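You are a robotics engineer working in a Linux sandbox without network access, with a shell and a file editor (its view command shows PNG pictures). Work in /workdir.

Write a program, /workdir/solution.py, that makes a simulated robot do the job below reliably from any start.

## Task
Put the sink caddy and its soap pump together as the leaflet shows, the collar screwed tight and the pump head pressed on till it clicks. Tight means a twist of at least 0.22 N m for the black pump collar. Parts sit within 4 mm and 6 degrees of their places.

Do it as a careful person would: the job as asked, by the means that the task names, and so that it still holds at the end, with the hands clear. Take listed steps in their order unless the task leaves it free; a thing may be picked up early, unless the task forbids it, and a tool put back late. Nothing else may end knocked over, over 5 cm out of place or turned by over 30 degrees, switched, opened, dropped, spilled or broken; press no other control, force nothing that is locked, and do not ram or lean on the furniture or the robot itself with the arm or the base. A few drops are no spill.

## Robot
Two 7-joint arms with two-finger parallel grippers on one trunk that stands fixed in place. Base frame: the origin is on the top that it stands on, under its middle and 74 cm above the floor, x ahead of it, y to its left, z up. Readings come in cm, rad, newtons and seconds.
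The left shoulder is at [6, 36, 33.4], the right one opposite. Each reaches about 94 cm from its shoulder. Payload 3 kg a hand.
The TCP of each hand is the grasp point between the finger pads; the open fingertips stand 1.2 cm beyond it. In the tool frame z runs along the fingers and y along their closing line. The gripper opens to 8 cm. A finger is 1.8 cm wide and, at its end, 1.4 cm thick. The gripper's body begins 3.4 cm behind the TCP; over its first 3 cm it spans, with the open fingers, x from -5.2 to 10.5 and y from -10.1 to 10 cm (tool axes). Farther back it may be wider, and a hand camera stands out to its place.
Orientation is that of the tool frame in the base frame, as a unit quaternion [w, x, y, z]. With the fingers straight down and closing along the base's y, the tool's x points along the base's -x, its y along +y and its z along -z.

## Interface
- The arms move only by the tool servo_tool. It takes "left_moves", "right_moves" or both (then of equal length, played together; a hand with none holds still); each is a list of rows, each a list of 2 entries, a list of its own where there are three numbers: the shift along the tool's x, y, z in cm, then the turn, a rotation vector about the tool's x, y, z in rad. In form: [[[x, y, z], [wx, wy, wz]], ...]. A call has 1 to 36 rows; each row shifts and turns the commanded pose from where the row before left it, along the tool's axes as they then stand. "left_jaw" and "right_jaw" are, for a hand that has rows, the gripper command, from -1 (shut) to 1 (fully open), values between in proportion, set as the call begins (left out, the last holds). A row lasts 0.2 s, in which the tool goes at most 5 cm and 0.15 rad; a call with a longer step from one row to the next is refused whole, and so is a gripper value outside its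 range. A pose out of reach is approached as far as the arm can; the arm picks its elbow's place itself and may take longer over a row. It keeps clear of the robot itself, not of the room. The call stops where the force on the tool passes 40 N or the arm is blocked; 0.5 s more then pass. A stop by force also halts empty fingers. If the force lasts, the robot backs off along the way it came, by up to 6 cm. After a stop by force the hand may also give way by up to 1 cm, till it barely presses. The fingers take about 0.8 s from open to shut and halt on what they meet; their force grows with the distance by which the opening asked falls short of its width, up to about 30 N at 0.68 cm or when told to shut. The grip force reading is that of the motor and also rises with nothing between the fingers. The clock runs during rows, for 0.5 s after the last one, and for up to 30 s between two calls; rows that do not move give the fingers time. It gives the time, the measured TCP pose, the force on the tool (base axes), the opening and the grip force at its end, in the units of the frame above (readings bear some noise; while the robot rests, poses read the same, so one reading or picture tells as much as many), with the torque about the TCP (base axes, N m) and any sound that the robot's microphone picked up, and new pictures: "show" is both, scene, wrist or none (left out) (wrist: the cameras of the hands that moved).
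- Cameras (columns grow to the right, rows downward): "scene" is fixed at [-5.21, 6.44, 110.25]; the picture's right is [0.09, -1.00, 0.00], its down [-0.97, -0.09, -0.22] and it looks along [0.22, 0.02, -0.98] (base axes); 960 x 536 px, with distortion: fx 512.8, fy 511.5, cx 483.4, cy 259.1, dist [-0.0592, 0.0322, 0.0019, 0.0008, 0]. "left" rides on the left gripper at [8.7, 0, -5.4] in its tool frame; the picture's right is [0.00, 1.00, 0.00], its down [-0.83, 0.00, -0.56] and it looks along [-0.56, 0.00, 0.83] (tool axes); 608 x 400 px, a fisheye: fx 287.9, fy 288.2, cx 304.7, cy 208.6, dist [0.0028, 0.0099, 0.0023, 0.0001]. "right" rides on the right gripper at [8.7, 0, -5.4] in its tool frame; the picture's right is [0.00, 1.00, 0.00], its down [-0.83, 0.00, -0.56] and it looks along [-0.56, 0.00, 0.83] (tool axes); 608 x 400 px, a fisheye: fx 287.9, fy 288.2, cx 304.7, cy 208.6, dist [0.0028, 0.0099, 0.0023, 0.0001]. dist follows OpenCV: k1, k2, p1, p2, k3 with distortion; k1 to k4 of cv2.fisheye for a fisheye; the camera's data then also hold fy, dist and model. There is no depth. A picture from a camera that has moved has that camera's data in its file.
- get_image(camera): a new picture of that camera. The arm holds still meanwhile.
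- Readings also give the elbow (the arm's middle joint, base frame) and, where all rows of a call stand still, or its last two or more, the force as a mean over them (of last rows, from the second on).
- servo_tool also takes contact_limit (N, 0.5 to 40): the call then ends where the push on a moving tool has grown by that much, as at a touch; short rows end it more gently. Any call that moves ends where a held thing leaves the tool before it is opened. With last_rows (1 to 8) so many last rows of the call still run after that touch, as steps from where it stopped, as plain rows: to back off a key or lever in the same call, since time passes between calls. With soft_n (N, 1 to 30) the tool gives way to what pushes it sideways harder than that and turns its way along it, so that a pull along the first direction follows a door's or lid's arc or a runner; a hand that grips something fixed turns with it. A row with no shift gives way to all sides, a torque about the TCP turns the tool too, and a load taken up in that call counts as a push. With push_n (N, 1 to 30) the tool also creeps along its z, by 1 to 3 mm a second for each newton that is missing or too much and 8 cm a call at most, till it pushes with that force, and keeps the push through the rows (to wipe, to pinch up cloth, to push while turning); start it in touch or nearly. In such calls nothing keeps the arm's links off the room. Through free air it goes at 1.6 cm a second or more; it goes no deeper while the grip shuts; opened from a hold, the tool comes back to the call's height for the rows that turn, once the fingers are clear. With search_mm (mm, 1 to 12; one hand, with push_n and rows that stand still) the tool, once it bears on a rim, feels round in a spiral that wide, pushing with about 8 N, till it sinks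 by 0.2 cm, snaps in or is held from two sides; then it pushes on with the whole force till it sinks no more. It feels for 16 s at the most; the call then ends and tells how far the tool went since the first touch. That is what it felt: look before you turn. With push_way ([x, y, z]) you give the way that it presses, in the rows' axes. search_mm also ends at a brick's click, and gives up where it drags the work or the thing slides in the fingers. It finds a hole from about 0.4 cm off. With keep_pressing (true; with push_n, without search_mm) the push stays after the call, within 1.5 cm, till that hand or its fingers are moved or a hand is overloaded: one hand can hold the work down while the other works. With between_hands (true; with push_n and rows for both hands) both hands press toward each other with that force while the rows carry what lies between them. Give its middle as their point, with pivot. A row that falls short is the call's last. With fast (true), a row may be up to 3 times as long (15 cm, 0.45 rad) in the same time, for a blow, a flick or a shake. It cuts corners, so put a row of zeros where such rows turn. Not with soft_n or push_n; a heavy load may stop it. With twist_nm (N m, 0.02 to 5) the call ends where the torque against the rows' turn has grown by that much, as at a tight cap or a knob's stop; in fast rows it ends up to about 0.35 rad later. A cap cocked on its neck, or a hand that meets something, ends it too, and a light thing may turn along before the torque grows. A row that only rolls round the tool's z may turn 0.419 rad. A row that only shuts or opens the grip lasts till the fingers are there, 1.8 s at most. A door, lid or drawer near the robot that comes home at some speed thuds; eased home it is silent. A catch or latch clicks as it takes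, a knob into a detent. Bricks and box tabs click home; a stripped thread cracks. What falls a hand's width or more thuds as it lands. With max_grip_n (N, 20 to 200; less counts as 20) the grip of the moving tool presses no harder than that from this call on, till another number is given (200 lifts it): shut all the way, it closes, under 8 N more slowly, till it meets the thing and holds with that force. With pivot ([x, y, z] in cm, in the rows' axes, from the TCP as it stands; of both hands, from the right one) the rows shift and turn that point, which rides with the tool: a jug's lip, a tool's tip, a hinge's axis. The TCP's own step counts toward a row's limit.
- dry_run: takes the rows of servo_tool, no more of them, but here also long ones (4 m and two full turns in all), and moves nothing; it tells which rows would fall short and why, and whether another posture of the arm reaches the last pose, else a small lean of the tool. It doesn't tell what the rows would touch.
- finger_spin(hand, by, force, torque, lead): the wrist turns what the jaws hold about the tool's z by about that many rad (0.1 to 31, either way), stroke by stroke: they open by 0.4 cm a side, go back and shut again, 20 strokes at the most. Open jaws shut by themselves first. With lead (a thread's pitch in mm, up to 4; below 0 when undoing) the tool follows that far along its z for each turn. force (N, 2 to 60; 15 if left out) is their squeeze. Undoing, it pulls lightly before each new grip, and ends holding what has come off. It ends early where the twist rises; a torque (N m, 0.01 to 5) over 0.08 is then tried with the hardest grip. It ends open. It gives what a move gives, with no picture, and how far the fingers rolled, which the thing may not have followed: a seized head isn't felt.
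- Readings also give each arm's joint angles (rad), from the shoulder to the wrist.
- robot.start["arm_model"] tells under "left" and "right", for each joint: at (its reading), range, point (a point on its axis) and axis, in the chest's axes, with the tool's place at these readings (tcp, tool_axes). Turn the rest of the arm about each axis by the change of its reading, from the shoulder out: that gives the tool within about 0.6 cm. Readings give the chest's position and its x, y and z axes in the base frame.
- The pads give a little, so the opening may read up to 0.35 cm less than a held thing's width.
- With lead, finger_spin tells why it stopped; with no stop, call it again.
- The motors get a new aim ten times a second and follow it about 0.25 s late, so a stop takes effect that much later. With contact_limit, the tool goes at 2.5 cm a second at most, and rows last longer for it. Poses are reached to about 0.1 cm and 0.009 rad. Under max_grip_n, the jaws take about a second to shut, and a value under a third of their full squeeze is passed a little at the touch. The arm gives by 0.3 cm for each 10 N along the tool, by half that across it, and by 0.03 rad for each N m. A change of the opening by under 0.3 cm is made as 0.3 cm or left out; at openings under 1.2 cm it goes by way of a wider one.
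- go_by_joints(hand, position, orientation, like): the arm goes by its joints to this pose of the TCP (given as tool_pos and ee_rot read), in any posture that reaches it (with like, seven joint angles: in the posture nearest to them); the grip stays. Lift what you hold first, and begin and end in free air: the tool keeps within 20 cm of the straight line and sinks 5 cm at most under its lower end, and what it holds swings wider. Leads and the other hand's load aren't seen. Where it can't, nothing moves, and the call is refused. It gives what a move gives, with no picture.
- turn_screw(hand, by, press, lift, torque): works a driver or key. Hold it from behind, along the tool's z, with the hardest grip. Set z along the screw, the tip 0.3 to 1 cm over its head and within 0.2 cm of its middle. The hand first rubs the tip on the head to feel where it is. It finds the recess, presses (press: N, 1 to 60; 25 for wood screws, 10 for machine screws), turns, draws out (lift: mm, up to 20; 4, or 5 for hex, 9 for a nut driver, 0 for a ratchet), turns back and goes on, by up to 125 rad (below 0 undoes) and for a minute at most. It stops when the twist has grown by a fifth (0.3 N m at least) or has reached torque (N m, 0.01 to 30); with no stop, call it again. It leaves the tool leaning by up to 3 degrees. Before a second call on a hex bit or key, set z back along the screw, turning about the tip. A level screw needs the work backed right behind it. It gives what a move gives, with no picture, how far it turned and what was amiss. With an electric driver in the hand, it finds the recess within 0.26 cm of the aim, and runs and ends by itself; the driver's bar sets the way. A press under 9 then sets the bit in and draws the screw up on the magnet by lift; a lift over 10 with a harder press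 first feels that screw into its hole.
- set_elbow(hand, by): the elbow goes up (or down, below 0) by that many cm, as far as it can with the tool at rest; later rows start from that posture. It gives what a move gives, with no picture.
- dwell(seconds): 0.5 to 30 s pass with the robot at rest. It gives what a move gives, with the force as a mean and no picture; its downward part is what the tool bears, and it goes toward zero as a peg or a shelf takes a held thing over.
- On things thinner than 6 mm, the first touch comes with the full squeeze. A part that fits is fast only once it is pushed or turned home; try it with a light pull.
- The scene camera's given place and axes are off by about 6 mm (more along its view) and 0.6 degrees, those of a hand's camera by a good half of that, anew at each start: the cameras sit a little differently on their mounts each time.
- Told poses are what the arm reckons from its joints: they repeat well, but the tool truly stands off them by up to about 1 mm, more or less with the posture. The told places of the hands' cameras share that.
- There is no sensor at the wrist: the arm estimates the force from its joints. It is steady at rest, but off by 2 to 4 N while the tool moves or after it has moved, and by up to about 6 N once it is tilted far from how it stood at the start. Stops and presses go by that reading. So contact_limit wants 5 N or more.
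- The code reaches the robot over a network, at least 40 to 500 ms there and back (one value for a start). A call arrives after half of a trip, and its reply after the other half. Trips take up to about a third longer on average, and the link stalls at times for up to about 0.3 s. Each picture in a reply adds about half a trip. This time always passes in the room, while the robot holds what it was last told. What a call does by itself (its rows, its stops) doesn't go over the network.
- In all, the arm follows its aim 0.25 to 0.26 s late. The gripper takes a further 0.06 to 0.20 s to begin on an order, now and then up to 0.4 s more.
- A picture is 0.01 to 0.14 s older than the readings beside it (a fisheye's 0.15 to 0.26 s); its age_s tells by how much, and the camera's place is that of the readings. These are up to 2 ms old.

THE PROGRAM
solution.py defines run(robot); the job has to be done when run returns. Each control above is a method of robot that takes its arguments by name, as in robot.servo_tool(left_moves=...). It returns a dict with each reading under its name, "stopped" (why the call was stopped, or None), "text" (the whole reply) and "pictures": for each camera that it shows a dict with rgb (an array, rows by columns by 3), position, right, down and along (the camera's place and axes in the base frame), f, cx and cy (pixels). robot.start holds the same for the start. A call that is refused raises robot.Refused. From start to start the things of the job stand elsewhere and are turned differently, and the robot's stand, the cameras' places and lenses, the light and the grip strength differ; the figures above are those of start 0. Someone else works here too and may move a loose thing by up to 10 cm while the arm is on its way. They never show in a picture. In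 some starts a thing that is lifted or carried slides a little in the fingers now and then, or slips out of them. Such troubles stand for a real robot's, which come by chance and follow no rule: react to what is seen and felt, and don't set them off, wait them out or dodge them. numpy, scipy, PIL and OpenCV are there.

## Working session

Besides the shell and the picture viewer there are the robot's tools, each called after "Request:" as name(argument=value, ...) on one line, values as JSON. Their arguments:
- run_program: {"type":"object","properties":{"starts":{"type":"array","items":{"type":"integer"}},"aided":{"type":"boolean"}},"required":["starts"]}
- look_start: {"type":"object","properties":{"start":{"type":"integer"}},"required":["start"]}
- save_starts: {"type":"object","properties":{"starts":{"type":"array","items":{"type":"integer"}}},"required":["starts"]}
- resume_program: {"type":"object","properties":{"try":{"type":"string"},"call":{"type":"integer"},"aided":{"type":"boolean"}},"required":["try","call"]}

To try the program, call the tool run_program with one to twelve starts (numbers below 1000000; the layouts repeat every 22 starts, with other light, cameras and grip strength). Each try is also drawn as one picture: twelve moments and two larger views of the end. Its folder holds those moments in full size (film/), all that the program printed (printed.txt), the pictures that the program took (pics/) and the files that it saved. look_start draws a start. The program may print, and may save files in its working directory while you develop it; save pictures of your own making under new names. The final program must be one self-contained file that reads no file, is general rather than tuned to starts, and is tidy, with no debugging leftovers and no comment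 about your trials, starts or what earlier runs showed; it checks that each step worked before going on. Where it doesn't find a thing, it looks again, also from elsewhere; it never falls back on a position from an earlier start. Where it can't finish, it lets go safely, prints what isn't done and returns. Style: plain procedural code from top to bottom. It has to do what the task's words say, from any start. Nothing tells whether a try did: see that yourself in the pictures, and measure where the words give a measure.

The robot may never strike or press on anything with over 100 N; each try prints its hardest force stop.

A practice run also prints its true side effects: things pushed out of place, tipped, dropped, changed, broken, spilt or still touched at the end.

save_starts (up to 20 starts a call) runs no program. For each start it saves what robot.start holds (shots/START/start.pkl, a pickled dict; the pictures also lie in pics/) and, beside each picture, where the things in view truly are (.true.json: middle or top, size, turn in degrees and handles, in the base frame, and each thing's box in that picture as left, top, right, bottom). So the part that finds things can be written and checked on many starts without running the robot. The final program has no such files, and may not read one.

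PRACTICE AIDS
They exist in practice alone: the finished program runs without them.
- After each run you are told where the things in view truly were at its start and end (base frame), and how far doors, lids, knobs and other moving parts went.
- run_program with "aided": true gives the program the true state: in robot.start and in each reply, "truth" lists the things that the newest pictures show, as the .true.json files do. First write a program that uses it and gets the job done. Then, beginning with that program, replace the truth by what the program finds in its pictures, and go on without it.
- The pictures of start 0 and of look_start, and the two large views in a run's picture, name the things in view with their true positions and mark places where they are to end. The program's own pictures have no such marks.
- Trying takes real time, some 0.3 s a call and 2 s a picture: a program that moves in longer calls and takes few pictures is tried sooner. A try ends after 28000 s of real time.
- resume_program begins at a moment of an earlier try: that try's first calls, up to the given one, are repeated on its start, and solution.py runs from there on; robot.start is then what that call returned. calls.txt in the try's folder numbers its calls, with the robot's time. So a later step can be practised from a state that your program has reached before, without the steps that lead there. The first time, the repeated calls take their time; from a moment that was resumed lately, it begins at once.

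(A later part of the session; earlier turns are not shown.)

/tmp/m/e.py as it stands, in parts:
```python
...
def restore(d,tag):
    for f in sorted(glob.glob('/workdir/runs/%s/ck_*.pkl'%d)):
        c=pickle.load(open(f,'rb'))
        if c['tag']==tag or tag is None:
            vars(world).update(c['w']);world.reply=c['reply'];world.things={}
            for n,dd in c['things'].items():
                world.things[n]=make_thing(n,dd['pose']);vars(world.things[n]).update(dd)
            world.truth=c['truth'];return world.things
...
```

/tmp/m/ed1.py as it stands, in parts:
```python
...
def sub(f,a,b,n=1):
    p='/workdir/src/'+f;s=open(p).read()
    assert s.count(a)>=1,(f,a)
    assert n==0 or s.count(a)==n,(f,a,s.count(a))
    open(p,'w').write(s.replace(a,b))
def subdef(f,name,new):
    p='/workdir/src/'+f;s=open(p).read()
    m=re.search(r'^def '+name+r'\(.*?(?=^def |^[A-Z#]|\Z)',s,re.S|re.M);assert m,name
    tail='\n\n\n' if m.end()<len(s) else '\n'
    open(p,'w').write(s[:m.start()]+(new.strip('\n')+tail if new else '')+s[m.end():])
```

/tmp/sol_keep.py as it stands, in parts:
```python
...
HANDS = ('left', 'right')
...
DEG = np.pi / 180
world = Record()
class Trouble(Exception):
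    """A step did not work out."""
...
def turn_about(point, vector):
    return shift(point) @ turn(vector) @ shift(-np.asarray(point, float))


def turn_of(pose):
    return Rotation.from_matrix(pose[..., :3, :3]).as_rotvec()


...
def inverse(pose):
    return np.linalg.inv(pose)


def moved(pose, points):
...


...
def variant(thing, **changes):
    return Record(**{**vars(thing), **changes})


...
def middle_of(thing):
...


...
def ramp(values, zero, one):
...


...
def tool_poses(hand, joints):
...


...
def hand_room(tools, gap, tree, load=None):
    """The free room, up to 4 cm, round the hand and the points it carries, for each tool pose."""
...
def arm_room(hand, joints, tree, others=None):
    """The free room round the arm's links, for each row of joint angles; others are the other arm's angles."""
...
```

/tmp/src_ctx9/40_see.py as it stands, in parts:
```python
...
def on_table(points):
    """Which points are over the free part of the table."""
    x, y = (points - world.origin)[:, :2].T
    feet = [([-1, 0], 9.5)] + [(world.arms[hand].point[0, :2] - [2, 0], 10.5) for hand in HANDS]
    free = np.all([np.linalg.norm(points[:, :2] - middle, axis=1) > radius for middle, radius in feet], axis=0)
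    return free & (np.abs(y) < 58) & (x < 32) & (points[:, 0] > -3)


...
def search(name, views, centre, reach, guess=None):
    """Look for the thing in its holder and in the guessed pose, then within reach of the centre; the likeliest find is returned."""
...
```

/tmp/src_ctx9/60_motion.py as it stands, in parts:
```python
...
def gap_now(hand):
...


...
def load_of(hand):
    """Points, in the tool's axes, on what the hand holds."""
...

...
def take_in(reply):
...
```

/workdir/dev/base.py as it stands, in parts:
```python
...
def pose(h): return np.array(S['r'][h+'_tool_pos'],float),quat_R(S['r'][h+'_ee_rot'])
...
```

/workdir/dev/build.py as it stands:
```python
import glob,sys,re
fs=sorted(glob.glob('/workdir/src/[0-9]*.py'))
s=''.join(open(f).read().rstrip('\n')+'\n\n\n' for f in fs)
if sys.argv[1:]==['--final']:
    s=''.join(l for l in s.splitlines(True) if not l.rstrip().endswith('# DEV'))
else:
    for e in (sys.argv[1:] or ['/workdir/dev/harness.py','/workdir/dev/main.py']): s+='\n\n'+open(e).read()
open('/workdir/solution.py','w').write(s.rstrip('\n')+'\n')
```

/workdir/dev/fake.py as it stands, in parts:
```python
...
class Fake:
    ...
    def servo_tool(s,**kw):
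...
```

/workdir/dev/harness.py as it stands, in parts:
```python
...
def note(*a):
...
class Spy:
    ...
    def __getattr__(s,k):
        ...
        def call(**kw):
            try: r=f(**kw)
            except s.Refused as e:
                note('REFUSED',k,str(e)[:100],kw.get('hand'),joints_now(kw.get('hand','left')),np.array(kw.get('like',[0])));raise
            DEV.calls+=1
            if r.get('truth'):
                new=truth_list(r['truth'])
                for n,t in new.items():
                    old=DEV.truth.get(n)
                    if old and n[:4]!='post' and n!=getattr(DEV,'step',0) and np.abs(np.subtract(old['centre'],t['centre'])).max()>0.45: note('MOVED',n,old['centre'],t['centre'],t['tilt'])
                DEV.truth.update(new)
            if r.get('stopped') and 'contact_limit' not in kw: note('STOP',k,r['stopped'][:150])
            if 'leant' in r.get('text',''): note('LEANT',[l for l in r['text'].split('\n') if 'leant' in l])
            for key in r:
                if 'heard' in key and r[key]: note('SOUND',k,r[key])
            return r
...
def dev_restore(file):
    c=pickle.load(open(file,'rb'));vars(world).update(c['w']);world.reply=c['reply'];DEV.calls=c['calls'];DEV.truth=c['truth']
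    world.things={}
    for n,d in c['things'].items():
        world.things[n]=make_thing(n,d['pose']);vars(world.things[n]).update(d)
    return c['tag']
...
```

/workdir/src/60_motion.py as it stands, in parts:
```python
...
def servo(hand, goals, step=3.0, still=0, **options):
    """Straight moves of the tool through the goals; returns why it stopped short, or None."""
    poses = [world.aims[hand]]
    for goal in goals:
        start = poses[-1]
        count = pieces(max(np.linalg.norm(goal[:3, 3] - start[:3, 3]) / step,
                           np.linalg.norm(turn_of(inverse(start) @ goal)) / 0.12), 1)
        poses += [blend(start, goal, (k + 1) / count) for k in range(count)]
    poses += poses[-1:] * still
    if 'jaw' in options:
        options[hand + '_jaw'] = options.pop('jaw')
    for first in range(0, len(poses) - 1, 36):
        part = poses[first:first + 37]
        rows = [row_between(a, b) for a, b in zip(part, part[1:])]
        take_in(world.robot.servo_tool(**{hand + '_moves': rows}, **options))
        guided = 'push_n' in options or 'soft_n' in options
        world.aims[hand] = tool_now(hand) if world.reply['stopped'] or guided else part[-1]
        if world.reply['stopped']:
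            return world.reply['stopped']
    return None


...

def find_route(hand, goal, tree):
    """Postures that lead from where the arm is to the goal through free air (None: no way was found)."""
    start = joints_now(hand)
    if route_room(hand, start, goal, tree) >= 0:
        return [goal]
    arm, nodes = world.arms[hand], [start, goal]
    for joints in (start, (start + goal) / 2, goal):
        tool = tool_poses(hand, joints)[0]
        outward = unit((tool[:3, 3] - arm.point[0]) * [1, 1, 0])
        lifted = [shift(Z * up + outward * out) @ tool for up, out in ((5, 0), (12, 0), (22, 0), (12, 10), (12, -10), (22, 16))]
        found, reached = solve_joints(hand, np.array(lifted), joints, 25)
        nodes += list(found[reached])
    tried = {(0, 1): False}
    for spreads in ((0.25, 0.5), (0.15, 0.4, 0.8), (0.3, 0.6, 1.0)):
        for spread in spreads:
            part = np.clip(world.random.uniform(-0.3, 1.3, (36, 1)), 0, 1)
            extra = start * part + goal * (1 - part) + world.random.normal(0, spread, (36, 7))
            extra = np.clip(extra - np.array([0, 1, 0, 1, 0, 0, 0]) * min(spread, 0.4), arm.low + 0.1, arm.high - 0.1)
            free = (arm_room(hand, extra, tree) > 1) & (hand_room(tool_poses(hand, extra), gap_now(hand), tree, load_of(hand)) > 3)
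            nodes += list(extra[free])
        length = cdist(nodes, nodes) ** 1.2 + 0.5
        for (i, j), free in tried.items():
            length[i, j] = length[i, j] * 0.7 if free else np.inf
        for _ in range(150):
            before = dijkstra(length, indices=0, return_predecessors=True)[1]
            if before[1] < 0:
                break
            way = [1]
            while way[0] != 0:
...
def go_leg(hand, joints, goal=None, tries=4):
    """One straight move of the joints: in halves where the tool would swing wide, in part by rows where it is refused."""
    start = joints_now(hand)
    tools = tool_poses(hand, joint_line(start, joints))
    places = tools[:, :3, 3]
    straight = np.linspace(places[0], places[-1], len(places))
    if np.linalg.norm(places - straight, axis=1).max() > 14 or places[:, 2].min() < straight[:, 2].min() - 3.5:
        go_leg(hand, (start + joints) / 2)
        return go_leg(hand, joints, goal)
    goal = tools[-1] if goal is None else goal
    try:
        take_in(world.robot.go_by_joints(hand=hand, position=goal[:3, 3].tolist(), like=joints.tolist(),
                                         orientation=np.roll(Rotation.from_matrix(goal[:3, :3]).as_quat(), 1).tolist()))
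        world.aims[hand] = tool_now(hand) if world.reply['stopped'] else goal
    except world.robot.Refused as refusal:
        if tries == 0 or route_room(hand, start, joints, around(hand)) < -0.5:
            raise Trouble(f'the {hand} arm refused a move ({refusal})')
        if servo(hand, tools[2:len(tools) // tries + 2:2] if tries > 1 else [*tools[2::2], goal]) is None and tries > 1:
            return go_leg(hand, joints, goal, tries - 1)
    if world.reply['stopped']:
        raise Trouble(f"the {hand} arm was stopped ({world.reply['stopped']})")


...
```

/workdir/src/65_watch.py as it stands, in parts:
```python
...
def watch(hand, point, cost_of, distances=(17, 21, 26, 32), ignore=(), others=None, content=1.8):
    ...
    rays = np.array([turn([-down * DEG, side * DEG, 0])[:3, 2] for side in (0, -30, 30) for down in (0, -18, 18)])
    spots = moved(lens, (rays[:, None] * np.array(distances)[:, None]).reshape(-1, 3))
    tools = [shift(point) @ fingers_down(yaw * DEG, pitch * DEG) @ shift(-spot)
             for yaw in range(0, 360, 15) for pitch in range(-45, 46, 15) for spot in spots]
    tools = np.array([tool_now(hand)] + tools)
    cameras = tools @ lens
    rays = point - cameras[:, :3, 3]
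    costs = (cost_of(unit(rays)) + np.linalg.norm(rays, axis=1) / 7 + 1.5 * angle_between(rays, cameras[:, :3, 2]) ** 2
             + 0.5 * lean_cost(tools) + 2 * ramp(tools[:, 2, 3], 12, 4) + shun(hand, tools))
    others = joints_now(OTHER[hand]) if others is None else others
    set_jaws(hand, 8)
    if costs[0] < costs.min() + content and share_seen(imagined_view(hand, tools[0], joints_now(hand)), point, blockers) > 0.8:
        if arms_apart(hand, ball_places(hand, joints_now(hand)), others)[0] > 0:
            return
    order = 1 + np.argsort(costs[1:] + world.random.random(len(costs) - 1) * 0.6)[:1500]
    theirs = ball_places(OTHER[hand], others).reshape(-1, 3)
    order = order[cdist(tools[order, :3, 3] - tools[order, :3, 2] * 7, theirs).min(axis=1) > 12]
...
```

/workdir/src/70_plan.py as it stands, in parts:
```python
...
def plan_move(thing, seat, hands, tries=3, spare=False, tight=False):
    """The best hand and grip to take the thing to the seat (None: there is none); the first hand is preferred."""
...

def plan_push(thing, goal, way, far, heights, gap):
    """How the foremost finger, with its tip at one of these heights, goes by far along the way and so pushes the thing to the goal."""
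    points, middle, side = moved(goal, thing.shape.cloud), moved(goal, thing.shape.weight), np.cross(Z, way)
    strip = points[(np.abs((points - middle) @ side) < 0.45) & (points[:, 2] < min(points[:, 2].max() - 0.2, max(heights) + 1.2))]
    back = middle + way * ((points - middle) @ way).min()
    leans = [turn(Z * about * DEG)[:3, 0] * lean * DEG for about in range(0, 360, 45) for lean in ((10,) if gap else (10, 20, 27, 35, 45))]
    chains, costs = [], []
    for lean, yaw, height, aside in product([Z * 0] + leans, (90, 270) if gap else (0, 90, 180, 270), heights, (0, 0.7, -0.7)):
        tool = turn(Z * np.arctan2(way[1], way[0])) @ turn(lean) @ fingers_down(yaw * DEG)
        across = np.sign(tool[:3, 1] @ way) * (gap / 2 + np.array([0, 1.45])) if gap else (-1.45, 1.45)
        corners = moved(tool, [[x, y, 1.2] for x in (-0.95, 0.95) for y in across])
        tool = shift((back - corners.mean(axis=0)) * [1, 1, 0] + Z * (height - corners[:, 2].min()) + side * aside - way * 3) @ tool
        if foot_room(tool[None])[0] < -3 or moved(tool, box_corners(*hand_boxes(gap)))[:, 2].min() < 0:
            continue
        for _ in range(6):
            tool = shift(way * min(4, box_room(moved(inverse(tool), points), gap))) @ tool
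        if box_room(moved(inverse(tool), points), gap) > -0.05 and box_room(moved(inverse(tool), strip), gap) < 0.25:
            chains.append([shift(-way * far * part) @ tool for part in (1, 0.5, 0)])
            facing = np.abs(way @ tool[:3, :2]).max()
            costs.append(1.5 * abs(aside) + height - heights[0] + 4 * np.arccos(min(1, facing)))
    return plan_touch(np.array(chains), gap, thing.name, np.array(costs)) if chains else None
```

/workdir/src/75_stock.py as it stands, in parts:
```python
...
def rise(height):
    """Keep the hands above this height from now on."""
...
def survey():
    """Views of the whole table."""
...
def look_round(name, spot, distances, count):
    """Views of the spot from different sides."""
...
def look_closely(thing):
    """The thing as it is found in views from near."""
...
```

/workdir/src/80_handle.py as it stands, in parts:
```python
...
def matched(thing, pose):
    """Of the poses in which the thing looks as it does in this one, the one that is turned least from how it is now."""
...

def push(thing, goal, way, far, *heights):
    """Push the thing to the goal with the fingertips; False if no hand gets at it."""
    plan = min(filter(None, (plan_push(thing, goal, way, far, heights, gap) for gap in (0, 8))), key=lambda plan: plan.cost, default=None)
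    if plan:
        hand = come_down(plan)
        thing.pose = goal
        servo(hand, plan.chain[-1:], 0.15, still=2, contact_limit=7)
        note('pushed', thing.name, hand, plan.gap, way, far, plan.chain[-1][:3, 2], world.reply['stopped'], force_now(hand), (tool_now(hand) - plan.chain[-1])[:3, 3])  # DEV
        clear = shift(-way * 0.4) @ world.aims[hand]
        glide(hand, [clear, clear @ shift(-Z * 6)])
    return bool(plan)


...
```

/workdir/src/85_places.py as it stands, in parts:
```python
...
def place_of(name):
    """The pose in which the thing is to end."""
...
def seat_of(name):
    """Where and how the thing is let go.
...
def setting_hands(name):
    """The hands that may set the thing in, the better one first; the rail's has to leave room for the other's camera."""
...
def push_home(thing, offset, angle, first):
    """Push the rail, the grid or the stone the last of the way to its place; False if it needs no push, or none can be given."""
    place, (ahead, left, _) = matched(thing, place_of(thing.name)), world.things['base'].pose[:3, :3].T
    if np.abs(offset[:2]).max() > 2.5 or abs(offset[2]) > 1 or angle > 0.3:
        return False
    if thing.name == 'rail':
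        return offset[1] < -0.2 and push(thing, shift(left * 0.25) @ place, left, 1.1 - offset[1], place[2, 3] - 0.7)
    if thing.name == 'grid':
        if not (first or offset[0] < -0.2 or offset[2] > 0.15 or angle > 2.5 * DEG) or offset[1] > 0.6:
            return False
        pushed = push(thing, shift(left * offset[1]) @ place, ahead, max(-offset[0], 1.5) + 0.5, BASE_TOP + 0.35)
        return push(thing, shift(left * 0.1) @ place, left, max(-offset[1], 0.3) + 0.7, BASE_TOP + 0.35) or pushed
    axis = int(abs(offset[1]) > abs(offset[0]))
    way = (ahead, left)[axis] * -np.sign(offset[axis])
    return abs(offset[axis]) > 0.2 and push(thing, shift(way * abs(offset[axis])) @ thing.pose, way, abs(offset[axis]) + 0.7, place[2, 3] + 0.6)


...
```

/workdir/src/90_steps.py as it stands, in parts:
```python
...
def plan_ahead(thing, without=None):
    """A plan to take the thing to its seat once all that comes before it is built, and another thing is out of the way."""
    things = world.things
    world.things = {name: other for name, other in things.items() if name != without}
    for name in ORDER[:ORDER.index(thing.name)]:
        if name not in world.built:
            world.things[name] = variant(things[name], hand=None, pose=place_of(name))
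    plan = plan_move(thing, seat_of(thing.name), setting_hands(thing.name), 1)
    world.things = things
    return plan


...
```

```bash
cd /workdir; cp -r src /tmp/src_ctx10; cat > /tmp/m/ed10.py <<'E'
exec(open('/tmp/m/ed1.py').read())
subdef('75_stock.py','find','''
def hunt(lost):
    """Look for a thing first round where it was and then all over the table; every find is looked at from near."""
    name, best, spot = lost.name, lost, middle_of(lost) * [1, 1, 0]
    for reach in (14, 60, 60):
        world.things.pop(name, None)
        rise(max(world.lowest, min(14, 2 * lost.shape.radius + 2)))
        views = survey() if reach > 20 else look_round(name, spot + Z * 2, (28, 34), 3)
        for _ in range(3 if views else 0):
            thing = search(name, views, world.origin if reach > 20 else spot, reach)
            if thing.belief < 0.15:
                break
            decoys, world.decoys = world.decoys + [(name, middle_of(thing))], []
            best = max(best, look_closely(thing), key=lambda find: find.belief)
            world.decoys = decoys
            if best.belief > (0.42 if reach < 20 else 0.32):
                return variant(best, checked=True)
    return variant(best, belief=0.0)


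def find(name):
    thing = variant(world.things[name], belief=0.0)
    try:
        thing = hunt(thing)
    finally:
        world.things[name], world.floor, world.decoys = thing, world.lowest, []
    if thing.belief == 0:
        raise Trouble(f'the {name} is not to be found')
    return thing
''')
sub('40_see.py','(x < 32)','(x < 36)')
sub('60_motion.py','''    arm, nodes = world.arms[hand], [start, goal]
''','''    arm, nodes = world.arms[hand], [start, goal, *free_postures(hand, world.trails[hand][-8:], tree, 1)]
''')
sub('60_motion.py','''        nodes += list(found[reached])
''','''        nodes += free_postures(hand, found[reached], tree, 2)
''')
sub('60_motion.py','''            extra = np.clip(extra - np.array([0, 1, 0, 1, 0, 0, 0]) * min(spread, 0.4), arm.low + 0.1, arm.high - 0.1)
            free = (arm_room(hand, extra, tree) > 1) & (hand_room(tool_poses(hand, extra), gap_now(hand), tree, load_of(hand)) > 3)
            nodes += list(extra[free])
''','''            extra = np.clip(extra - np.array([0, 1, 0, 1, 0, 0, 0]) * min(spread, 0.4), arm.low + 0.1, arm.high - 0.1)
            nodes += free_postures(hand, extra, tree, 3)
''')
sub('60_motion.py','''def find_route(''','''def free_postures(hand, joints, tree, room):
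    """Those of the postures that leave this much room round the hand."""
    if len(joints) == 0:
        return []
    free = hand_room(tool_poses(hand, joints), gap_now(hand), tree, load_of(hand)) > room
    return list(np.asarray(joints)[free & (arm_room(hand, joints, tree) > room / 3)])


def find_route(''')
sub('60_motion.py','''    goal = tools[-1] if goal is None else goal
''','''    goal = tools[-1] if goal is None else goal
    world.trails[hand].append(start)
''')
sub('60_motion.py','''    world.parked, world.heard = {hand: False for hand in HANDS}, \'\'''','''    world.parked, world.trails, world.heard = {hand: False for hand in HANDS}, {hand: [] for hand in HANDS}, \'\'''')
sub('60_motion.py','''        take_in(world.robot.servo_tool(**{hand + '_moves': rows}, **options))
''','''        try:
            take_in(world.robot.servo_tool(**{hand + '_moves': rows}, **options))
        except world.robot.Refused as refusal:
            raise Trouble(f'the {hand} arm refused a move ({refusal})')
''')
sub('65_watch.py','''+ 2 * ramp(tools[:, 2, 3], 12, 4) + shun''','''+ 2 * ramp(tools[:, 2, 3], 12, 4) + 8 * ramp(tools[:, 0, 3], 12, 2) + shun''')
sub('70_plan.py','''def plan_push(thing, goal, way, far, heights, gap):
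    """How the foremost finger, with its tip at one of these heights, goes by far along the way and so pushes the thing to the goal."""
    points, middle, side = moved(goal, thing.shape.cloud), moved(goal, thing.shape.weight), np.cross(Z, way)
''','''def plan_push(thing, goal, way, far, heights, gap, off):
    """How the foremost finger goes by far along the way and so pushes the thing to the goal.

    Its tip is at one of these heights, and by off to the left of the thing's middle."""
    points, side = moved(goal, thing.shape.cloud), np.cross(Z, way)
    middle = moved(goal, thing.shape.weight) + side * off
''')
sub('80_handle.py','''def push(thing, goal, way, far, *heights):''','''def push(thing, goal, way, far, *heights, off=0.0):''')
sub('80_handle.py','''    plan = min(filter(None, (plan_push(thing, goal, way, far, heights, gap) for gap in (0, 8))), key=lambda plan: plan.cost, default=None)
''','''    plans = [plan_push(thing, goal, way, far, heights, gap, off) for gap in (0, 8)]
    plan = min(filter(None, plans), key=lambda plan: plan.cost, default=None)
''')
sub('85_places.py','''    axis = int(abs(offset[1]) > abs(offset[0]))
''','''    twist, axis = turn_of(place @ inverse(thing.pose))[2], int(abs(offset[1]) > abs(offset[0]))
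    if abs(twist) > 3 * DEG and abs(offset[axis]) < 0.3:
        end = 2.3 * np.sign(twist)
        return push(thing, turn_about(middle_of(thing) + left * end, Z * twist) @ thing.pose, ahead, 1.4, place[2, 3] + 0.6, off=-end)
''')
sub('90_steps.py','''    plan = plan_move(thing, seat_of(thing.name), setting_hands(thing.name), 1)
    world.things = things
    return plan
''','''    try:
        return plan_move(thing, seat_of(thing.name), setting_hands(thing.name), 1)
    finally:
        world.things = things
''')
E
python /tmp/m/ed10.py
python - <<'E'
s=open('/workdir/dev/harness.py').read()
s=s.replace("""note('STOP',k,r['stopped'][:150])""","""note('STOP',k,r['stopped'][:90],*[np.array(r[h+'_tool_pos']) for h in HANDS],np.array(kw.get('like',[0])))""")
s=s.replace("""    world.things={}
    for n,d in c['things'].items():""","""    world.things={};vars(world).setdefault('trails',{h:[] for h in HANDS})
    for n,d in c['things'].items():""")
open('/workdir/dev/harness.py','w').write(s)
E
grep -n "world.parked" dev/*.py /tmp/m/e.py | head; cat > /tmp/m/s1.py <<'E'
__name__='x'
exec(open('/tmp/m/e.py').read())
import time
for d in ('019_start59','019_start64','019_start69','020_start101'):
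    T=restore(d,'brush');world.trails={h:[] for h in HANDS}
    th=T['stone'];place=matched(th,place_of('stone'));ahead,left,_=T['base'].pose[:3,:3].T
    for twist in (4*DEG,-4*DEG):
        th.pose=turn_about(moved(place,th.shape.middle),-Z*twist)@place
        end=2.3*np.sign(twist);t0=time.time()
        for gap in (0,8):
            p=plan_push(th,turn_about(middle_of(th)+left*end,Z*twist)@th.pose,ahead,1.4,[place[2,3]+0.6],gap,-end)
            print(d,round(twist/DEG),gap,p and (p.hand,round(p.cost,1),(p.chain[-1][:3,3]-middle_of(th)).round(1),p.chain[-1][:3,2].round(2),p.chain[-1][:3,1].round(2)),round(time.time()-t0,1))
E
OPENBLAS_NUM_THREADS=1 python /tmp/m/s1.py
```

```text
019_start59 4 0 ('left', np.float64(2.6), array([-2.9, -2.6,  1. ]), array([ 0.24,  0.24, -0.94]), array([-0.03,  0.97,  0.24])) 3.0
019_start59 4 8 ('left', np.float64(1.7), array([-7.2, -2.5,  0.7]), array([ 0.  ,  0.17, -0.98]), array([ 1., -0., -0.])) 4.4
019_start59 -4 0 ('right', np.float64(3.2), array([-3.5,  2.3,  1. ]), array([ 0.45, -0.  , -0.89]), array([ 0.89, -0.  ,  0.45])) 2.5
019_start59 -4 8 ('right', np.float64(1.6), array([-7.3,  2.2,  0.1]), array([ 0.12,  0.12, -0.98]), array([ 0.99, -0.01,  0.12])) 3.3
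019_start64 4 0 ('right', np.float64(2.6), array([-3. , -2.6,  1. ]), array([ 0.24,  0.24, -0.94]), array([-0.03,  0.97,  0.24])) 3.0
019_start64 4 8 ('right', np.float64(1.3), array([-7.2, -2.5,  0.7]), array([ 0.  ,  0.17, -0.98]), array([-1.,  0.,  0.])) 4.3
019_start64 -4 0 ('right', np.float64(2.9), array([-3.5,  2.3,  1. ]), array([ 0.45, -0.  , -0.89]), array([-0.89,  0.  , -0.45])) 2.6
019_start64 -4 8 ('right', np.float64(1.6), array([-7.3,  2.2,  0.1]), array([ 0.12,  0.12, -0.98]), array([-0.99,  0.01, -0.12])) 3.3
019_start69 4 0 ('left', np.float64(3.4), array([-2.7, -3.4,  0.9]), array([-0.  ,  0.34, -0.94]), array([-0.  ,  0.94,  0.34])) 2.8
019_start69 4 8 ('right', np.float64(1.6), array([-7.2, -2.5,  0.7]), array([-0.  ,  0.17, -0.98]), array([ 1.,  0., -0.])) 4.2
019_start69 -4 0 ('right', np.float64(4.7), array([-3.6,  2.5,  1.3]), array([ 0.41,  0.41, -0.82]), array([ 0.91, -0.09,  0.41])) 2.2
019_start69 -4 8 ('right', np.float64(1.7), array([-7.3,  2.2,  0.1]), array([ 0.12,  0.12, -0.98]), array([ 0.99, -0.01,  0.12])) 2.9
020_start101 4 0 ('right', np.float64(1.3), array([-2.8, -1.9,  0.9]), array([ 0.  , -0.34, -0.94]), array([-0.  ,  0.94, -0.34])) 3.8
020_start101 4 8 ('left', np.float64(1.1), array([-7.2, -2.5,  0.7]), array([-0.  ,  0.17, -0.98]), array([ 1.,  0., -0.])) 5.2
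020_start101 -4 0 ('right', np.float64(1.3), array([-2.7,  2.5,  0.7]), array([ 0.  , -0.17, -0.98]), array([-0.  ,  0.98, -0.17])) 3.5
020_start101 -4 8 ('right', np.float64(1.2), array([-7.2,  2.5,  0.7]), array([ 0.  , -0.17, -0.98]), array([-1., -0.,  0.])) 4.8
```

```bash
cd /workdir; echo '{"max":8,"cap":2200}' > modes.json; python dev/build.py; python -c "import ast;ast.parse(open('solution.py').read())"
```

```text
(no output)
```

Request:
run_program(starts=[90,92,93,116,95,118,98,99], aided=true)

```text
start 90: the program ran to its end; ended at 1088 s after 575 calls; force stops 0; side effects: none; picture: runs/023_start90/film.png
truly, at the start (base frame, cm): square soap bottle middle [44.1, 38.6, 6.6], turned 79.0 degrees; white pump barrel middle [45.3, 32.6, 6.7], turned -90.0 degrees; steel valve ball middle [25.3, 30.1, 1.5], turned 161.0 degrees; pump spring middle [44.5, 44.7, 1.9], turned -150.0 degrees; pump plunger middle [41.3, 47.0, 3.0], turned -122.0 degrees; square rail post middle [46.3, -12.0, 7.5], turned 0.0 degrees; square rail post middle [46.3, -18.4, 7.5], turned 0.0 degrees; steel cloth rail middle [35.2, -26.3, 2.7], turned -90.0 degrees; slatted drip grid middle [28.3, -34.2, 1.1], turned -125.0 degrees; scouring stone middle [16.9, -13.5, 1.3], turned -28.0 degrees; orange brush cup middle [34.2, -10.5, 2.9], turned -90.0 degrees; wooden palm brush middle [41.3, -14.3, 4.5], turned 108.0 degrees; black pump collar middle [29.9, 43.5, 2.2], turned 148.0 degrees; steel pump head middle [17.4, 53.6, 1.2], turned -43.0 degrees; blue pump board middle [36.8, 39.8, 2.5], turned -90.0 degrees; caddy leaflet middle [64.2, 16.0, 13.3], turned -91.0 degrees
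truly, at the end (base frame, cm): square soap bottle middle [32.6, 20.6, 6.4], turned 1.0 degrees; pump plunger middle [32.5, 20.6, 14.4], turned 153.0 degrees; square rail post middle [37.8, -0.6, 6.9], turned 90.0 degrees; square rail post middle [37.8, 15.1, 6.9], turned 90.0 degrees; steel cloth rail middle [37.8, 7.2, 12.0], turned 0.0 degrees; slatted drip grid middle [32.2, 11.6, 2.5], turned 90.0 degrees; scouring stone middle [32.0, 11.6, 4.5], turned -90.0 degrees; orange brush cup middle [32.2, 2.0, 3.1], turned 137.0 degrees; wooden palm brush middle [32.1, 2.1, 5.2], turned -42.0 degrees; black pump collar middle [32.6, 20.6, 12.4], turned 126.0 degrees; steel pump head middle [30.6, 20.7, 16.5], turned -92.0 degrees; blue pump board middle [36.8, 39.8, 2.5], turned -90.0 degrees; caddy leaflet middle [64.2, 16.0, 13.3], turned -91.0 degrees; blue caddy board middle [36.8, -18.2, 1.4], turned -90.0 degrees
The caddy and its pump are put together.
t 1088 cpu 262 calls 571

start 92: the program ran to its end; ended at 2217 s after 849 calls; force stops 0; side effects: none; picture: runs/023_start92/film.png
truly, at the start (base frame, cm): square soap bottle middle [35.2, 54.1, 6.6], turned 127.0 degrees; white pump barrel middle [41.1, 37.9, 6.7], turned -89.0 degrees; steel valve ball middle [43.6, 56.3, 1.5], turned -132.0 degrees; pump spring middle [46.2, 39.4, 1.9], turned -52.0 degrees; pump plunger middle [35.7, 30.1, 0.6], turned -22.0 degrees; square rail post middle [41.8, -9.3, 7.5], turned 0.0 degrees; square rail post middle [41.9, -15.7, 7.5], turned 0.0 degrees; steel cloth rail middle [30.9, -23.7, 2.7], turned -90.0 degrees; slatted drip grid middle [19.1, -9.1, 1.5], turned 117.0 degrees; scouring stone middle [5.7, -15.6, 1.3],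 turned -115.0 degrees; orange brush cup middle [31.5, -5.8, 2.9], turned 10.0 degrees; wooden palm brush middle [45.2, -21.6, 4.5], turned -178.0 degrees; black pump collar middle [11.4, 55.6, 1.4], turned -173.0 degrees; steel pump head middle [12.6, 49.9, 1.2], turned 98.0 degrees; caddy leaflet middle [58.4, 13.0, 13.3], turned -89.0 degrees; blue pump board middle [32.5, 45.0, 2.5], turned -89.0 degrees
truly, at the end (base frame, cm): square soap bottle middle [27.6, 25.6, 6.4], turned -179.0 degrees; pump plunger middle [27.5, 25.6, 14.4], turned -99.0 degrees; square rail post middle [32.8, 4.3, 6.9], turned 90.0 degrees; square rail post middle [32.8, 20.3, 6.9], turned -90.0 degrees; steel cloth rail middle [32.8, 12.0, 11.9], turned 0.0 degrees; slatted drip grid middle [27.2, 16.7, 2.8], turned -90.0 degrees; scouring stone middle [5.7, -15.6, 1.3], turned -115.0 degrees; orange brush cup middle [27.1, 7.0, 3.1], turned 1.0 degrees; black pump collar middle [27.6, 25.6, 12.4], turned -173.0 degrees; steel pump head middle [25.6, 25.7, 16.5], turned -90.0 degrees; blue caddy board middle [32.4, -15.6, 1.4], turned -90.0 degrees; green caddy base middle [29.0, 15.8, 1.2], turned -90.0 degrees; blue pump board middle [32.5, 45.0, 2.5], turned -89.0 degrees; caddy leaflet middle [58.4, 13.0, 13.3], turned -89.0 degrees
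collar: the left arm was stopped (stopped (left hand): the held thing left the tool; the c
rail: the right arm was stopped (stopped (right hand): the arm was blocked (forearm on som
grid: there is no way to grip the grid
grid: there is no way to grip the grid
cup: the right hand did not arrive (stopped in row 6 (right hand): the held thing left the
cup: the right arm was stopped (stopped (right hand): the arm was blocked (forearm on some
 in('TROUBLE','search','plan') and world.reply['t']>json.load(open('/workdir/modes.json')).get('cap',1e9): raise Abort('too long')
                                                                                                                      ^^^^^^^^^^^^^^^^^^^^^^^
<run_path>.Abort: too long

t 2216 cpu 662 calls 842

start 93: the program ran to its end; ended at 1117 s after 550 calls; force stops 0; side effects: none; picture: runs/023_start93/film.png
truly, at the start (base frame, cm): square soap bottle middle [40.5, 40.0, 6.6], turned 40.0 degrees; white pump barrel middle [43.9, 32.3, 6.7], turned -89.0 degrees; steel valve ball middle [48.6, 36.7, 1.5], turned -89.0 degrees; pump spring middle [34.0, 34.4, 1.9], turned -77.0 degrees; pump plunger middle [40.0, 31.6, 3.0], turned 39.0 degrees; square rail post middle [45.8, -11.7, 7.5], turned 2.0 degrees; square rail post middle [46.0, -18.1, 7.5], turned 2.0 degrees; steel cloth rail middle [35.2, -26.3, 2.7], turned -88.0 degrees; slatted drip grid middle [22.9, -12.1, 1.5], turned -172.0 degrees; scouring stone middle [20.0, -22.0, 1.7], turned 15.0 degrees; orange brush cup middle [38.8, -8.3, 2.9], turned -166.0 degrees; wooden palm brush middle [31.0, -19.9, 4.5], turned -176.0 degrees; black pump collar middle [27.6, 37.7, 2.2], turned 76.0 degrees; steel pump head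 middle [20.4, 38.2, 2.0], turned -81.0 degrees; caddy leaflet middle [64.2, 6.4, 13.3], turned -91.0 degrees; green caddy base middle [34.0, 10.8, 1.2], turned -90.0 degrees
truly, at the end (base frame, cm): square soap bottle middle [32.6, 20.6, 6.4], turned 0.0 degrees; pump plunger middle [32.5, 20.6, 14.4], turned -4.0 degrees; square rail post middle [37.8, -0.5, 6.9], turned 90.0 degrees; square rail post middle [37.8, 15.3, 6.9], turned 90.0 degrees; steel cloth rail middle [37.8, 7.3, 11.9], turned 0.0 degrees; slatted drip grid middle [32.2, 11.5, 2.8], turned 90.0 degrees; scouring stone middle [32.1, 11.9, 4.8], turned -91.0 degrees; orange brush cup middle [32.2, 2.0, 3.1], turned 42.0 degrees; wooden palm brush middle [32.2, 1.9, 5.2], turned -56.0 degrees; black pump collar middle [32.6, 20.6, 12.4], turned 37.0 degrees; steel pump head middle [30.6, 20.3, 16.5], turned -80.0 degrees; blue pump board middle [35.2, 39.3, 2.5], turned -89.0 degrees; blue caddy board middle [36.5, -18.2, 1.4], turned -88.0 degrees
The caddy and its pump are put together.
t 1117 cpu 283 calls 545

start 116: the program ran to its end; ended at 1081 s after 471 calls; force stops 0; side effects: none; picture: runs/023_start116/film.png
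truly, at the start (base frame, cm): square soap bottle middle [42.2, 24.2, 6.6], turned 77.0 degrees; white pump barrel middle [44.3, 15.9, 6.7], turned -92.0 degrees; steel valve ball middle [39.1, 30.7, 1.5], turned -126.0 degrees; pump spring middle [36.4, 12.6, 1.9], turned -74.0 degrees; pump plunger middle [49.9, 37.4, 2.2], turned 28.0 degrees; square rail post middle [47.8, -29.2, 7.5], turned -2.0 degrees; square rail post middle [47.6, -35.6, 7.5], turned -2.0 degrees; steel cloth rail middle [36.3, -43.2, 2.7], turned -92.0 degrees; slatted drip grid middle [21.0, -29.5, 0.7], turned 95.0 degrees; scouring stone middle [28.9, -36.9, 2.1], turned -2.0 degrees; orange brush cup middle [32.5, -26.6, 2.9], turned 142.0 degrees; wooden palm brush middle [39.1, -36.4, 4.5], turned -92.0 degrees; black pump collar middle [25.9, 36.0, 2.0], turned -3.0 degrees; steel pump head middle [15.8, 23.7, 1.2], turned -50.0 degrees; caddy leaflet middle [64.1, -8.3, 13.3], turned -89.0 degrees; blue caddy board middle [38.1, -35.2, 1.4], turned -92.0 degrees
truly, at the end (base frame, cm): square soap bottle middle [32.5, 5.6, 6.4], turned 0.0 degrees; pump plunger middle [32.5, 5.6, 14.4], turned -60.0 degrees; square rail post middle [37.6, -15.6, 6.9], turned 90.0 degrees; square rail post middle [37.8, 0.1, 6.9], turned 90.0 degrees; steel cloth rail middle [37.8, -8.0, 12.0], turned 0.0 degrees; slatted drip grid middle [15.1, -30.2, 0.7], turned 100.0 degrees; orange brush cup middle [24.8, -24.9, 2.9], turned 165.0 degrees; wooden palm brush middle [32.0, -35.3, 4.5], turned -83.0 degrees; black pump collar middle [32.5, 5.6, 12.4], turned -10.0 degrees; steel pump head middle [30.5, 5.9, 16.4], turned -95.0 degrees; blue caddy board middle [32.6, -34.0, 1.4], turned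 -80.0 degrees; yellow tube plug middle [19.8, -71.2, 0.8], turned -90.0 degrees; green caddy base middle [33.9, -4.2, 1.2], turned -90.0 degrees; yellow tube middle [8.5, -75.2, 0.4]; yellow tube plug middle [19.8, -79.2, 0.8], turned -90.0 degrees
post 2: the right hand did not arrive (stopped in row 2 (right hand): the force on the too
post 2: the right arm was stopped (stopped (right hand): the held thing left the tool; the
rail: the right arm refused a move (it found no way there; nothing moved)
grid: no free way for the left arm
grid: the stone is not where it was
grid: the stone is not where it was
grid: the stone is not where it was
grid: the stone is not where it was
ile "solution.py", line 2630, in note
    if DEV.ntrouble>=int(json.load(open('/workdir/modes.json')).get('max',99)): raise Abort('too many troubles')
                                                                                ^^^^^^^^^^^^^^^^^^^^^^^^^^^^^^^^
<run_path>.Abort: too many troubles

t 1080 cpu 531 calls 464

start 95: the program ran to its end; ended at 1269 s after 567 calls; force stops 0; side effects: none; picture: runs/023_start95/film.png
truly, at the start (base frame, cm): square soap bottle middle [40.9, 34.1, 6.6], turned 17.0 degrees; white pump barrel middle [45.3, 22.6, 6.7], turned -90.0 degrees; steel valve ball middle [50.2, 23.0, 1.5], turned 168.0 degrees; pump spring middle [40.1, 17.3, 1.1], turned 179.0 degrees; pump plunger middle [34.3, 39.9, 3.0], turned 79.0 degrees; square rail post middle [47.8, -21.9, 7.5], turned -2.0 degrees; square rail post middle [47.6, -28.3, 7.5], turned -2.0 degrees; steel cloth rail middle [36.3, -35.9, 2.7], turned -92.0 degrees; slatted drip grid middle [28.7, -23.1, 1.5], turned -178.0 degrees; scouring stone middle [17.0,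 -21.0, 1.3], turned -63.0 degrees; orange brush cup middle [38.0, -21.5, 2.9], turned 152.0 degrees; wooden palm brush middle [39.1, -29.1, 4.5], turned -92.0 degrees; black pump collar middle [20.1, 28.2, 1.4], turned 113.0 degrees; steel pump head middle [25.9, 43.5, 1.2], turned -2.0 degrees; caddy leaflet middle [63.5, 0.8, 13.3], turned -90.0 degrees; blue pump board middle [36.8, 29.8, 2.5], turned -90.0 degrees
truly, at the end (base frame, cm): square soap bottle middle [32.6, 10.6, 6.4], turned 91.0 degrees; pump plunger middle [32.5, 10.6, 14.4], turned -51.0 degrees; square rail post middle [37.8, 5.3, 6.9], turned -90.0 degrees; square rail post middle [37.8, -10.7, 6.9], turned 90.0 degrees; steel cloth rail middle [37.8, -3.0, 11.9], turned 0.0 degrees; slatted drip grid middle [32.3, 1.6, 2.5], turned -90.0 degrees; scouring stone middle [32.5, 1.8, 4.5], turned 90.0 degrees; orange brush cup middle [32.1, -8.0, 3.1], turned 36.0 degrees; wooden palm brush middle [39.1, -29.1, 4.5], turned -92.0 degrees; black pump collar middle [32.6, 10.6, 12.4], turned 109.0 degrees; steel pump head middle [30.6, 10.6, 16.5], turned -90.0 degrees; green caddy base middle [34.0, 0.8, 1.2], turned -90.0 degrees; caddy leaflet middle [63.5, 0.8, 13.3], turned -90.0 degrees; blue caddy board middle [38.1, -27.8, 1.4], turned -92.0 degrees; blue pump board middle [36.8, 29.8, 2.5], turned -90.0 degrees
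head: no free way for the right arm
stone: the stone cannot be set in as it is held
stone: there is no way to grip the stone
stone: there is no way to grip the stone
stone: there is no way to grip the stone
stone: there is no way to grip the stone
stone: there is no way to grip the stone
stone: there is no way to grip the stone
ile "solution.py", line 2630, in note
    if DEV.ntrouble>=int(json.load(open('/workdir/modes.json')).get('max',99)): raise Abort('too many troubles')
                                                                                ^^^^^^^^^^^^^^^^^^^^^^^^^^^^^^^^
<run_path>.Abort: too many troubles

t 1267 cpu 714 calls 561

start 118: the program ran to its end; ended at 2206 s after 724 calls; force stops 0; side effects: none; picture: runs/023_start118/film.png
truly, at the start (base frame, cm): square soap bottle middle [48.3, 47.9, 6.6], turned 5.0 degrees; white pump barrel middle [45.3, 32.6, 6.7], turned -90.0 degrees; steel valve ball middle [33.3, 26.4, 0.7], turned -139.0 degrees; pump spring middle [37.5, 38.2, 1.9], turned 145.0 degrees; pump plunger middle [50.3, 33.5, 3.0], turned 105.0 degrees; square rail post middle [46.3, -12.0, 7.5], turned 0.0 degrees; square rail post middle [46.3, -18.4, 7.5], turned 0.0 degrees; steel cloth rail middle [35.3, -26.3, 2.7], turned -90.0 degrees; slatted drip grid middle [23.9, -10.3, 1.5], turned 101.0 degrees; scouring stone middle [17.6, -25.4, 1.3], turned -171.0 degrees; orange brush cup middle [38.2, -9.5, 2.9], turned 138.0 degrees; wooden palm brush middle [37.8, -18.3, 4.5], turned 105.0 degrees; black pump collar middle [26.1, 36.0, 2.2], turned 91.0 degrees; caddy leaflet middle [64.9, -0.1, 13.3], turned -90.0 degrees; blue pump board middle [36.8, 39.8, 2.5], turned -90.0 degrees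; blue caddy board middle [36.8, -18.2, 1.4], turned -90.0 degrees
truly, at the end (base frame, cm): square soap bottle middle [32.6, 20.6, 6.4], turned -89.0 degrees; pump plunger middle [32.7, 20.6, 14.4], turned 20.0 degrees; square rail post middle [46.3, -12.0, 7.5], turned 0.0 degrees; square rail post middle [46.3, -18.4, 7.5], turned 0.0 degrees; steel cloth rail middle [35.3, -26.3, 2.7], turned -90.0 degrees; slatted drip grid middle [23.9, -10.3, 1.5], turned 101.0 degrees; scouring stone middle [17.6, -25.4, 1.3], turned -171.0 degrees; orange brush cup middle [38.2, -9.5, 2.9], turned 138.0 degrees; wooden palm brush middle [37.8, -18.3, 4.5], turned 105.0 degrees; black pump collar middle [32.6, 20.6, 12.4], turned 110.0 degrees; steel pump head middle [46.5, 47.6, 1.7], turned 131.0 degrees; blue pump board middle [36.8, 39.8, 2.5], turned -90.0 degrees; green caddy base middle [34.0, 10.8, 1.2], turned -90.0 degrees; blue caddy board middle [36.8, -18.2, 1.4], turned -90.0 degrees
bottle: the left hand did not arrive (stopped in row 5 (left hand): the held thing left th
head: the head cannot be set in as it is held
head: the left arm was stopped (stopped (left hand): the held thing left the tool; the com
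head: the head is not to be found
head: the head is not to be found
 in('TROUBLE','search','plan') and world.reply['t']>json.load(open('/workdir/modes.json')).get('cap',1e9): raise Abort('too long')
                                                                                                                      ^^^^^^^^^^^^^^^^^^^^^^^
<run_path>.Abort: too long

t 2205 cpu 973 calls 721

start 98: the program ran to its end; ended at 2213 s after 756 calls; force stops 0; side effects: none; picture: runs/023_start98/film.png
truly, at the start (base frame, cm): square soap bottle middle [38.4, 50.6, 6.6], turned 98.0 degrees; white pump barrel middle [45.3, 32.6, 6.7], turned -90.0 degrees; steel valve ball middle [36.6, 43.0, 1.5], turned -118.0 degrees; pump spring middle [35.3, 33.4, 1.9], turned 19.0 degrees; pump plunger middle [42.5, 40.3, 3.0], turned 1.0 degrees; square rail post middle [45.6, -12.7, 7.5], turned -5.0 degrees; square rail post middle [45.1, -19.1, 7.5], turned -5.0 degrees; steel cloth rail middle [33.5, -26.0, 2.7], turned -95.0 degrees; slatted drip grid middle [28.4, -12.5, 1.5], turned -171.0 degrees; scouring stone middle [19.5, -24.0, 1.7], turned -92.0 degrees; orange brush cup middle [38.6, -11.3, 2.9], turned -73.0 degrees; wooden palm brush middle [36.6, -19.4, 4.5], turned -95.0 degrees; black pump collar middle [21.9, 54.9, 1.4], turned 17.0 degrees; steel pump head middle [18.0, 36.1, 1.2], turned 101.0 degrees; caddy leaflet middle [64.5, 15.2, 13.3], turned -89.0 degrees; green caddy base middle [34.0, 10.8, 1.2], turned -90.0 degrees
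truly, at the end (base frame, cm): square soap bottle middle [32.6, 20.6, 6.4], turned 91.0 degrees; pump plunger middle [32.6, 20.6, 14.4], turned -151.0 degrees; square rail post middle [45.6, -12.7, 7.5], turned -5.0 degrees; square rail post middle [45.1, -19.1, 7.5], turned -5.0 degrees; steel cloth rail middle [33.5, -26.0, 2.7], turned -95.0 degrees; slatted drip grid middle [28.4, -12.5, 1.5], turned -171.0 degrees; scouring stone middle [19.5, -24.0, 1.7], turned -92.0 degrees; orange brush cup middle [38.6, -11.3, 2.9], turned -73.0 degrees; wooden palm brush middle [36.6, -19.4, 4.5], turned -95.0 degrees; black pump collar middle [32.6, 20.6, 12.4], turned -49.0 degrees; steel pump head middle [15.5, -0.4, 3.1], turned -92.0 degrees; blue caddy board middle [35.7, -18.1, 1.4], turned -95.0 degrees; green caddy base middle [34.0, 10.8, 1.2], turned -90.0 degrees; blue pump board middle [36.8, 39.8, 2.5], turned -90.0 degrees; caddy leaflet middle [64.5, 15.2, 13.3], turned -89.0 degrees
spring: the spring is not where it was
head: the head cannot be set in as it is held
head: the head is not to be found
head: the head is not to be found
head: the head is not to be found
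head: the head is not to be found
 in('TROUBLE','search','plan') and world.reply['t']>json.load(open('/workdir/modes.json')).get('cap',1e9): raise Abort('too long')
                                                                                                                      ^^^^^^^^^^^^^^^^^^^^^^^
<run_path>.Abort: too long

t 2212 cpu 992 calls 756

start 99: the program ran to its end; ended at 655 s after 333 calls; force stops 0; side effects: caddy head is still touched; picture: runs/023_start99/film.png
truly, at the start (base frame, cm): square soap bottle middle [43.9, 47.6, 6.6], turned -9.0 degrees; white pump barrel middle [40.3, 37.6, 6.7], turned -90.0 degrees; steel valve ball middle [28.5, 36.3, 1.5], turned -61.0 degrees; pump spring middle [38.2, 49.4, 1.9], turned -51.0 degrees; pump plunger middle [44.4, 38.8, 3.0], turned -1.0 degrees; square rail post middle [42.1, -7.4, 7.5], turned 1.0 degrees; square rail post middle [42.2, -13.8, 7.5], turned 1.0 degrees; steel cloth rail middle [31.3, -21.9, 2.7], turned -89.0 degrees; slatted drip grid middle [7.5, -18.2, 0.7], turned 87.0 degrees; scouring stone middle [19.1, -8.9, 2.1], turned 135.0 degrees; orange brush cup middle [30.4, -6.0, 2.9], turned 129.0 degrees; wooden palm brush middle [32.0, -15.1, 4.5], turned 120.0 degrees; black pump collar middle [22.4, 59.4, 1.4], turned 66.0 degrees; steel pump head middle [19.3, 41.7, 2.0], turned 154.0 degrees; caddy leaflet middle [58.3, 20.8, 13.3], turned -89.0 degrees; blue pump board middle [31.8, 44.8, 2.5], turned -90.0 degrees
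truly, at the end (base frame, cm): square soap bottle middle [27.5, 25.6, 6.4], turned 0.0 degrees; pump plunger middle [27.5, 25.6, 14.4], turned -138.0 degrees; square rail post middle [42.1, -7.4, 7.5], turned 1.0 degrees; square rail post middle [42.2, -13.8, 7.5], turned 1.0 degrees; steel cloth rail middle [31.3, -21.9, 2.7], turned -89.0 degrees; slatted drip grid middle [7.5, -18.2, 0.7], turned 87.0 degrees; scouring stone middle [19.1, -8.9, 2.1], turned 135.0 degrees; orange brush cup middle [30.4, -6.0, 2.9], turned 129.0 degrees; wooden palm brush middle [32.0, -15.1, 4.5], turned 120.0 degrees; black pump collar middle [27.5, 25.6, 12.4], turned -23.0 degrees; steel pump head middle [14.4, 11.3, 4.7], turned 44.0 degrees; green caddy base middle [29.0, 15.8, 1.2], turned -90.0 degrees; blue caddy board middle [32.7, -13.8, 1.4], turned -89.0 degrees; blue pump board middle [31.8, 44.8, 2.5], turned -90.0 degrees; caddy leaflet middle [58.3, 20.8, 13.3], turned -89.0 degrees
head: the left hand did not arrive (out of reach)
head: the head cannot be set in as it is held
head: the left hand did not arrive (out of reach)
head: the left hand did not arrive (out of reach)
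head: the left hand did not arrive (out of reach)
head: the left hand did not arrive (out of reach)
head: the left hand did not arrive (out of reach)
head: the left hand did not arrive (out of reach)
ile "solution.py", line 2630, in note
    if DEV.ntrouble>=int(json.load(open('/workdir/modes.json')).get('max',99)): raise Abort('too many troubles')
                                                                                ^^^^^^^^^^^^^^^^^^^^^^^^^^^^^^^^
<run_path>.Abort: too many troubles

t 655 cpu 264 calls 300
```

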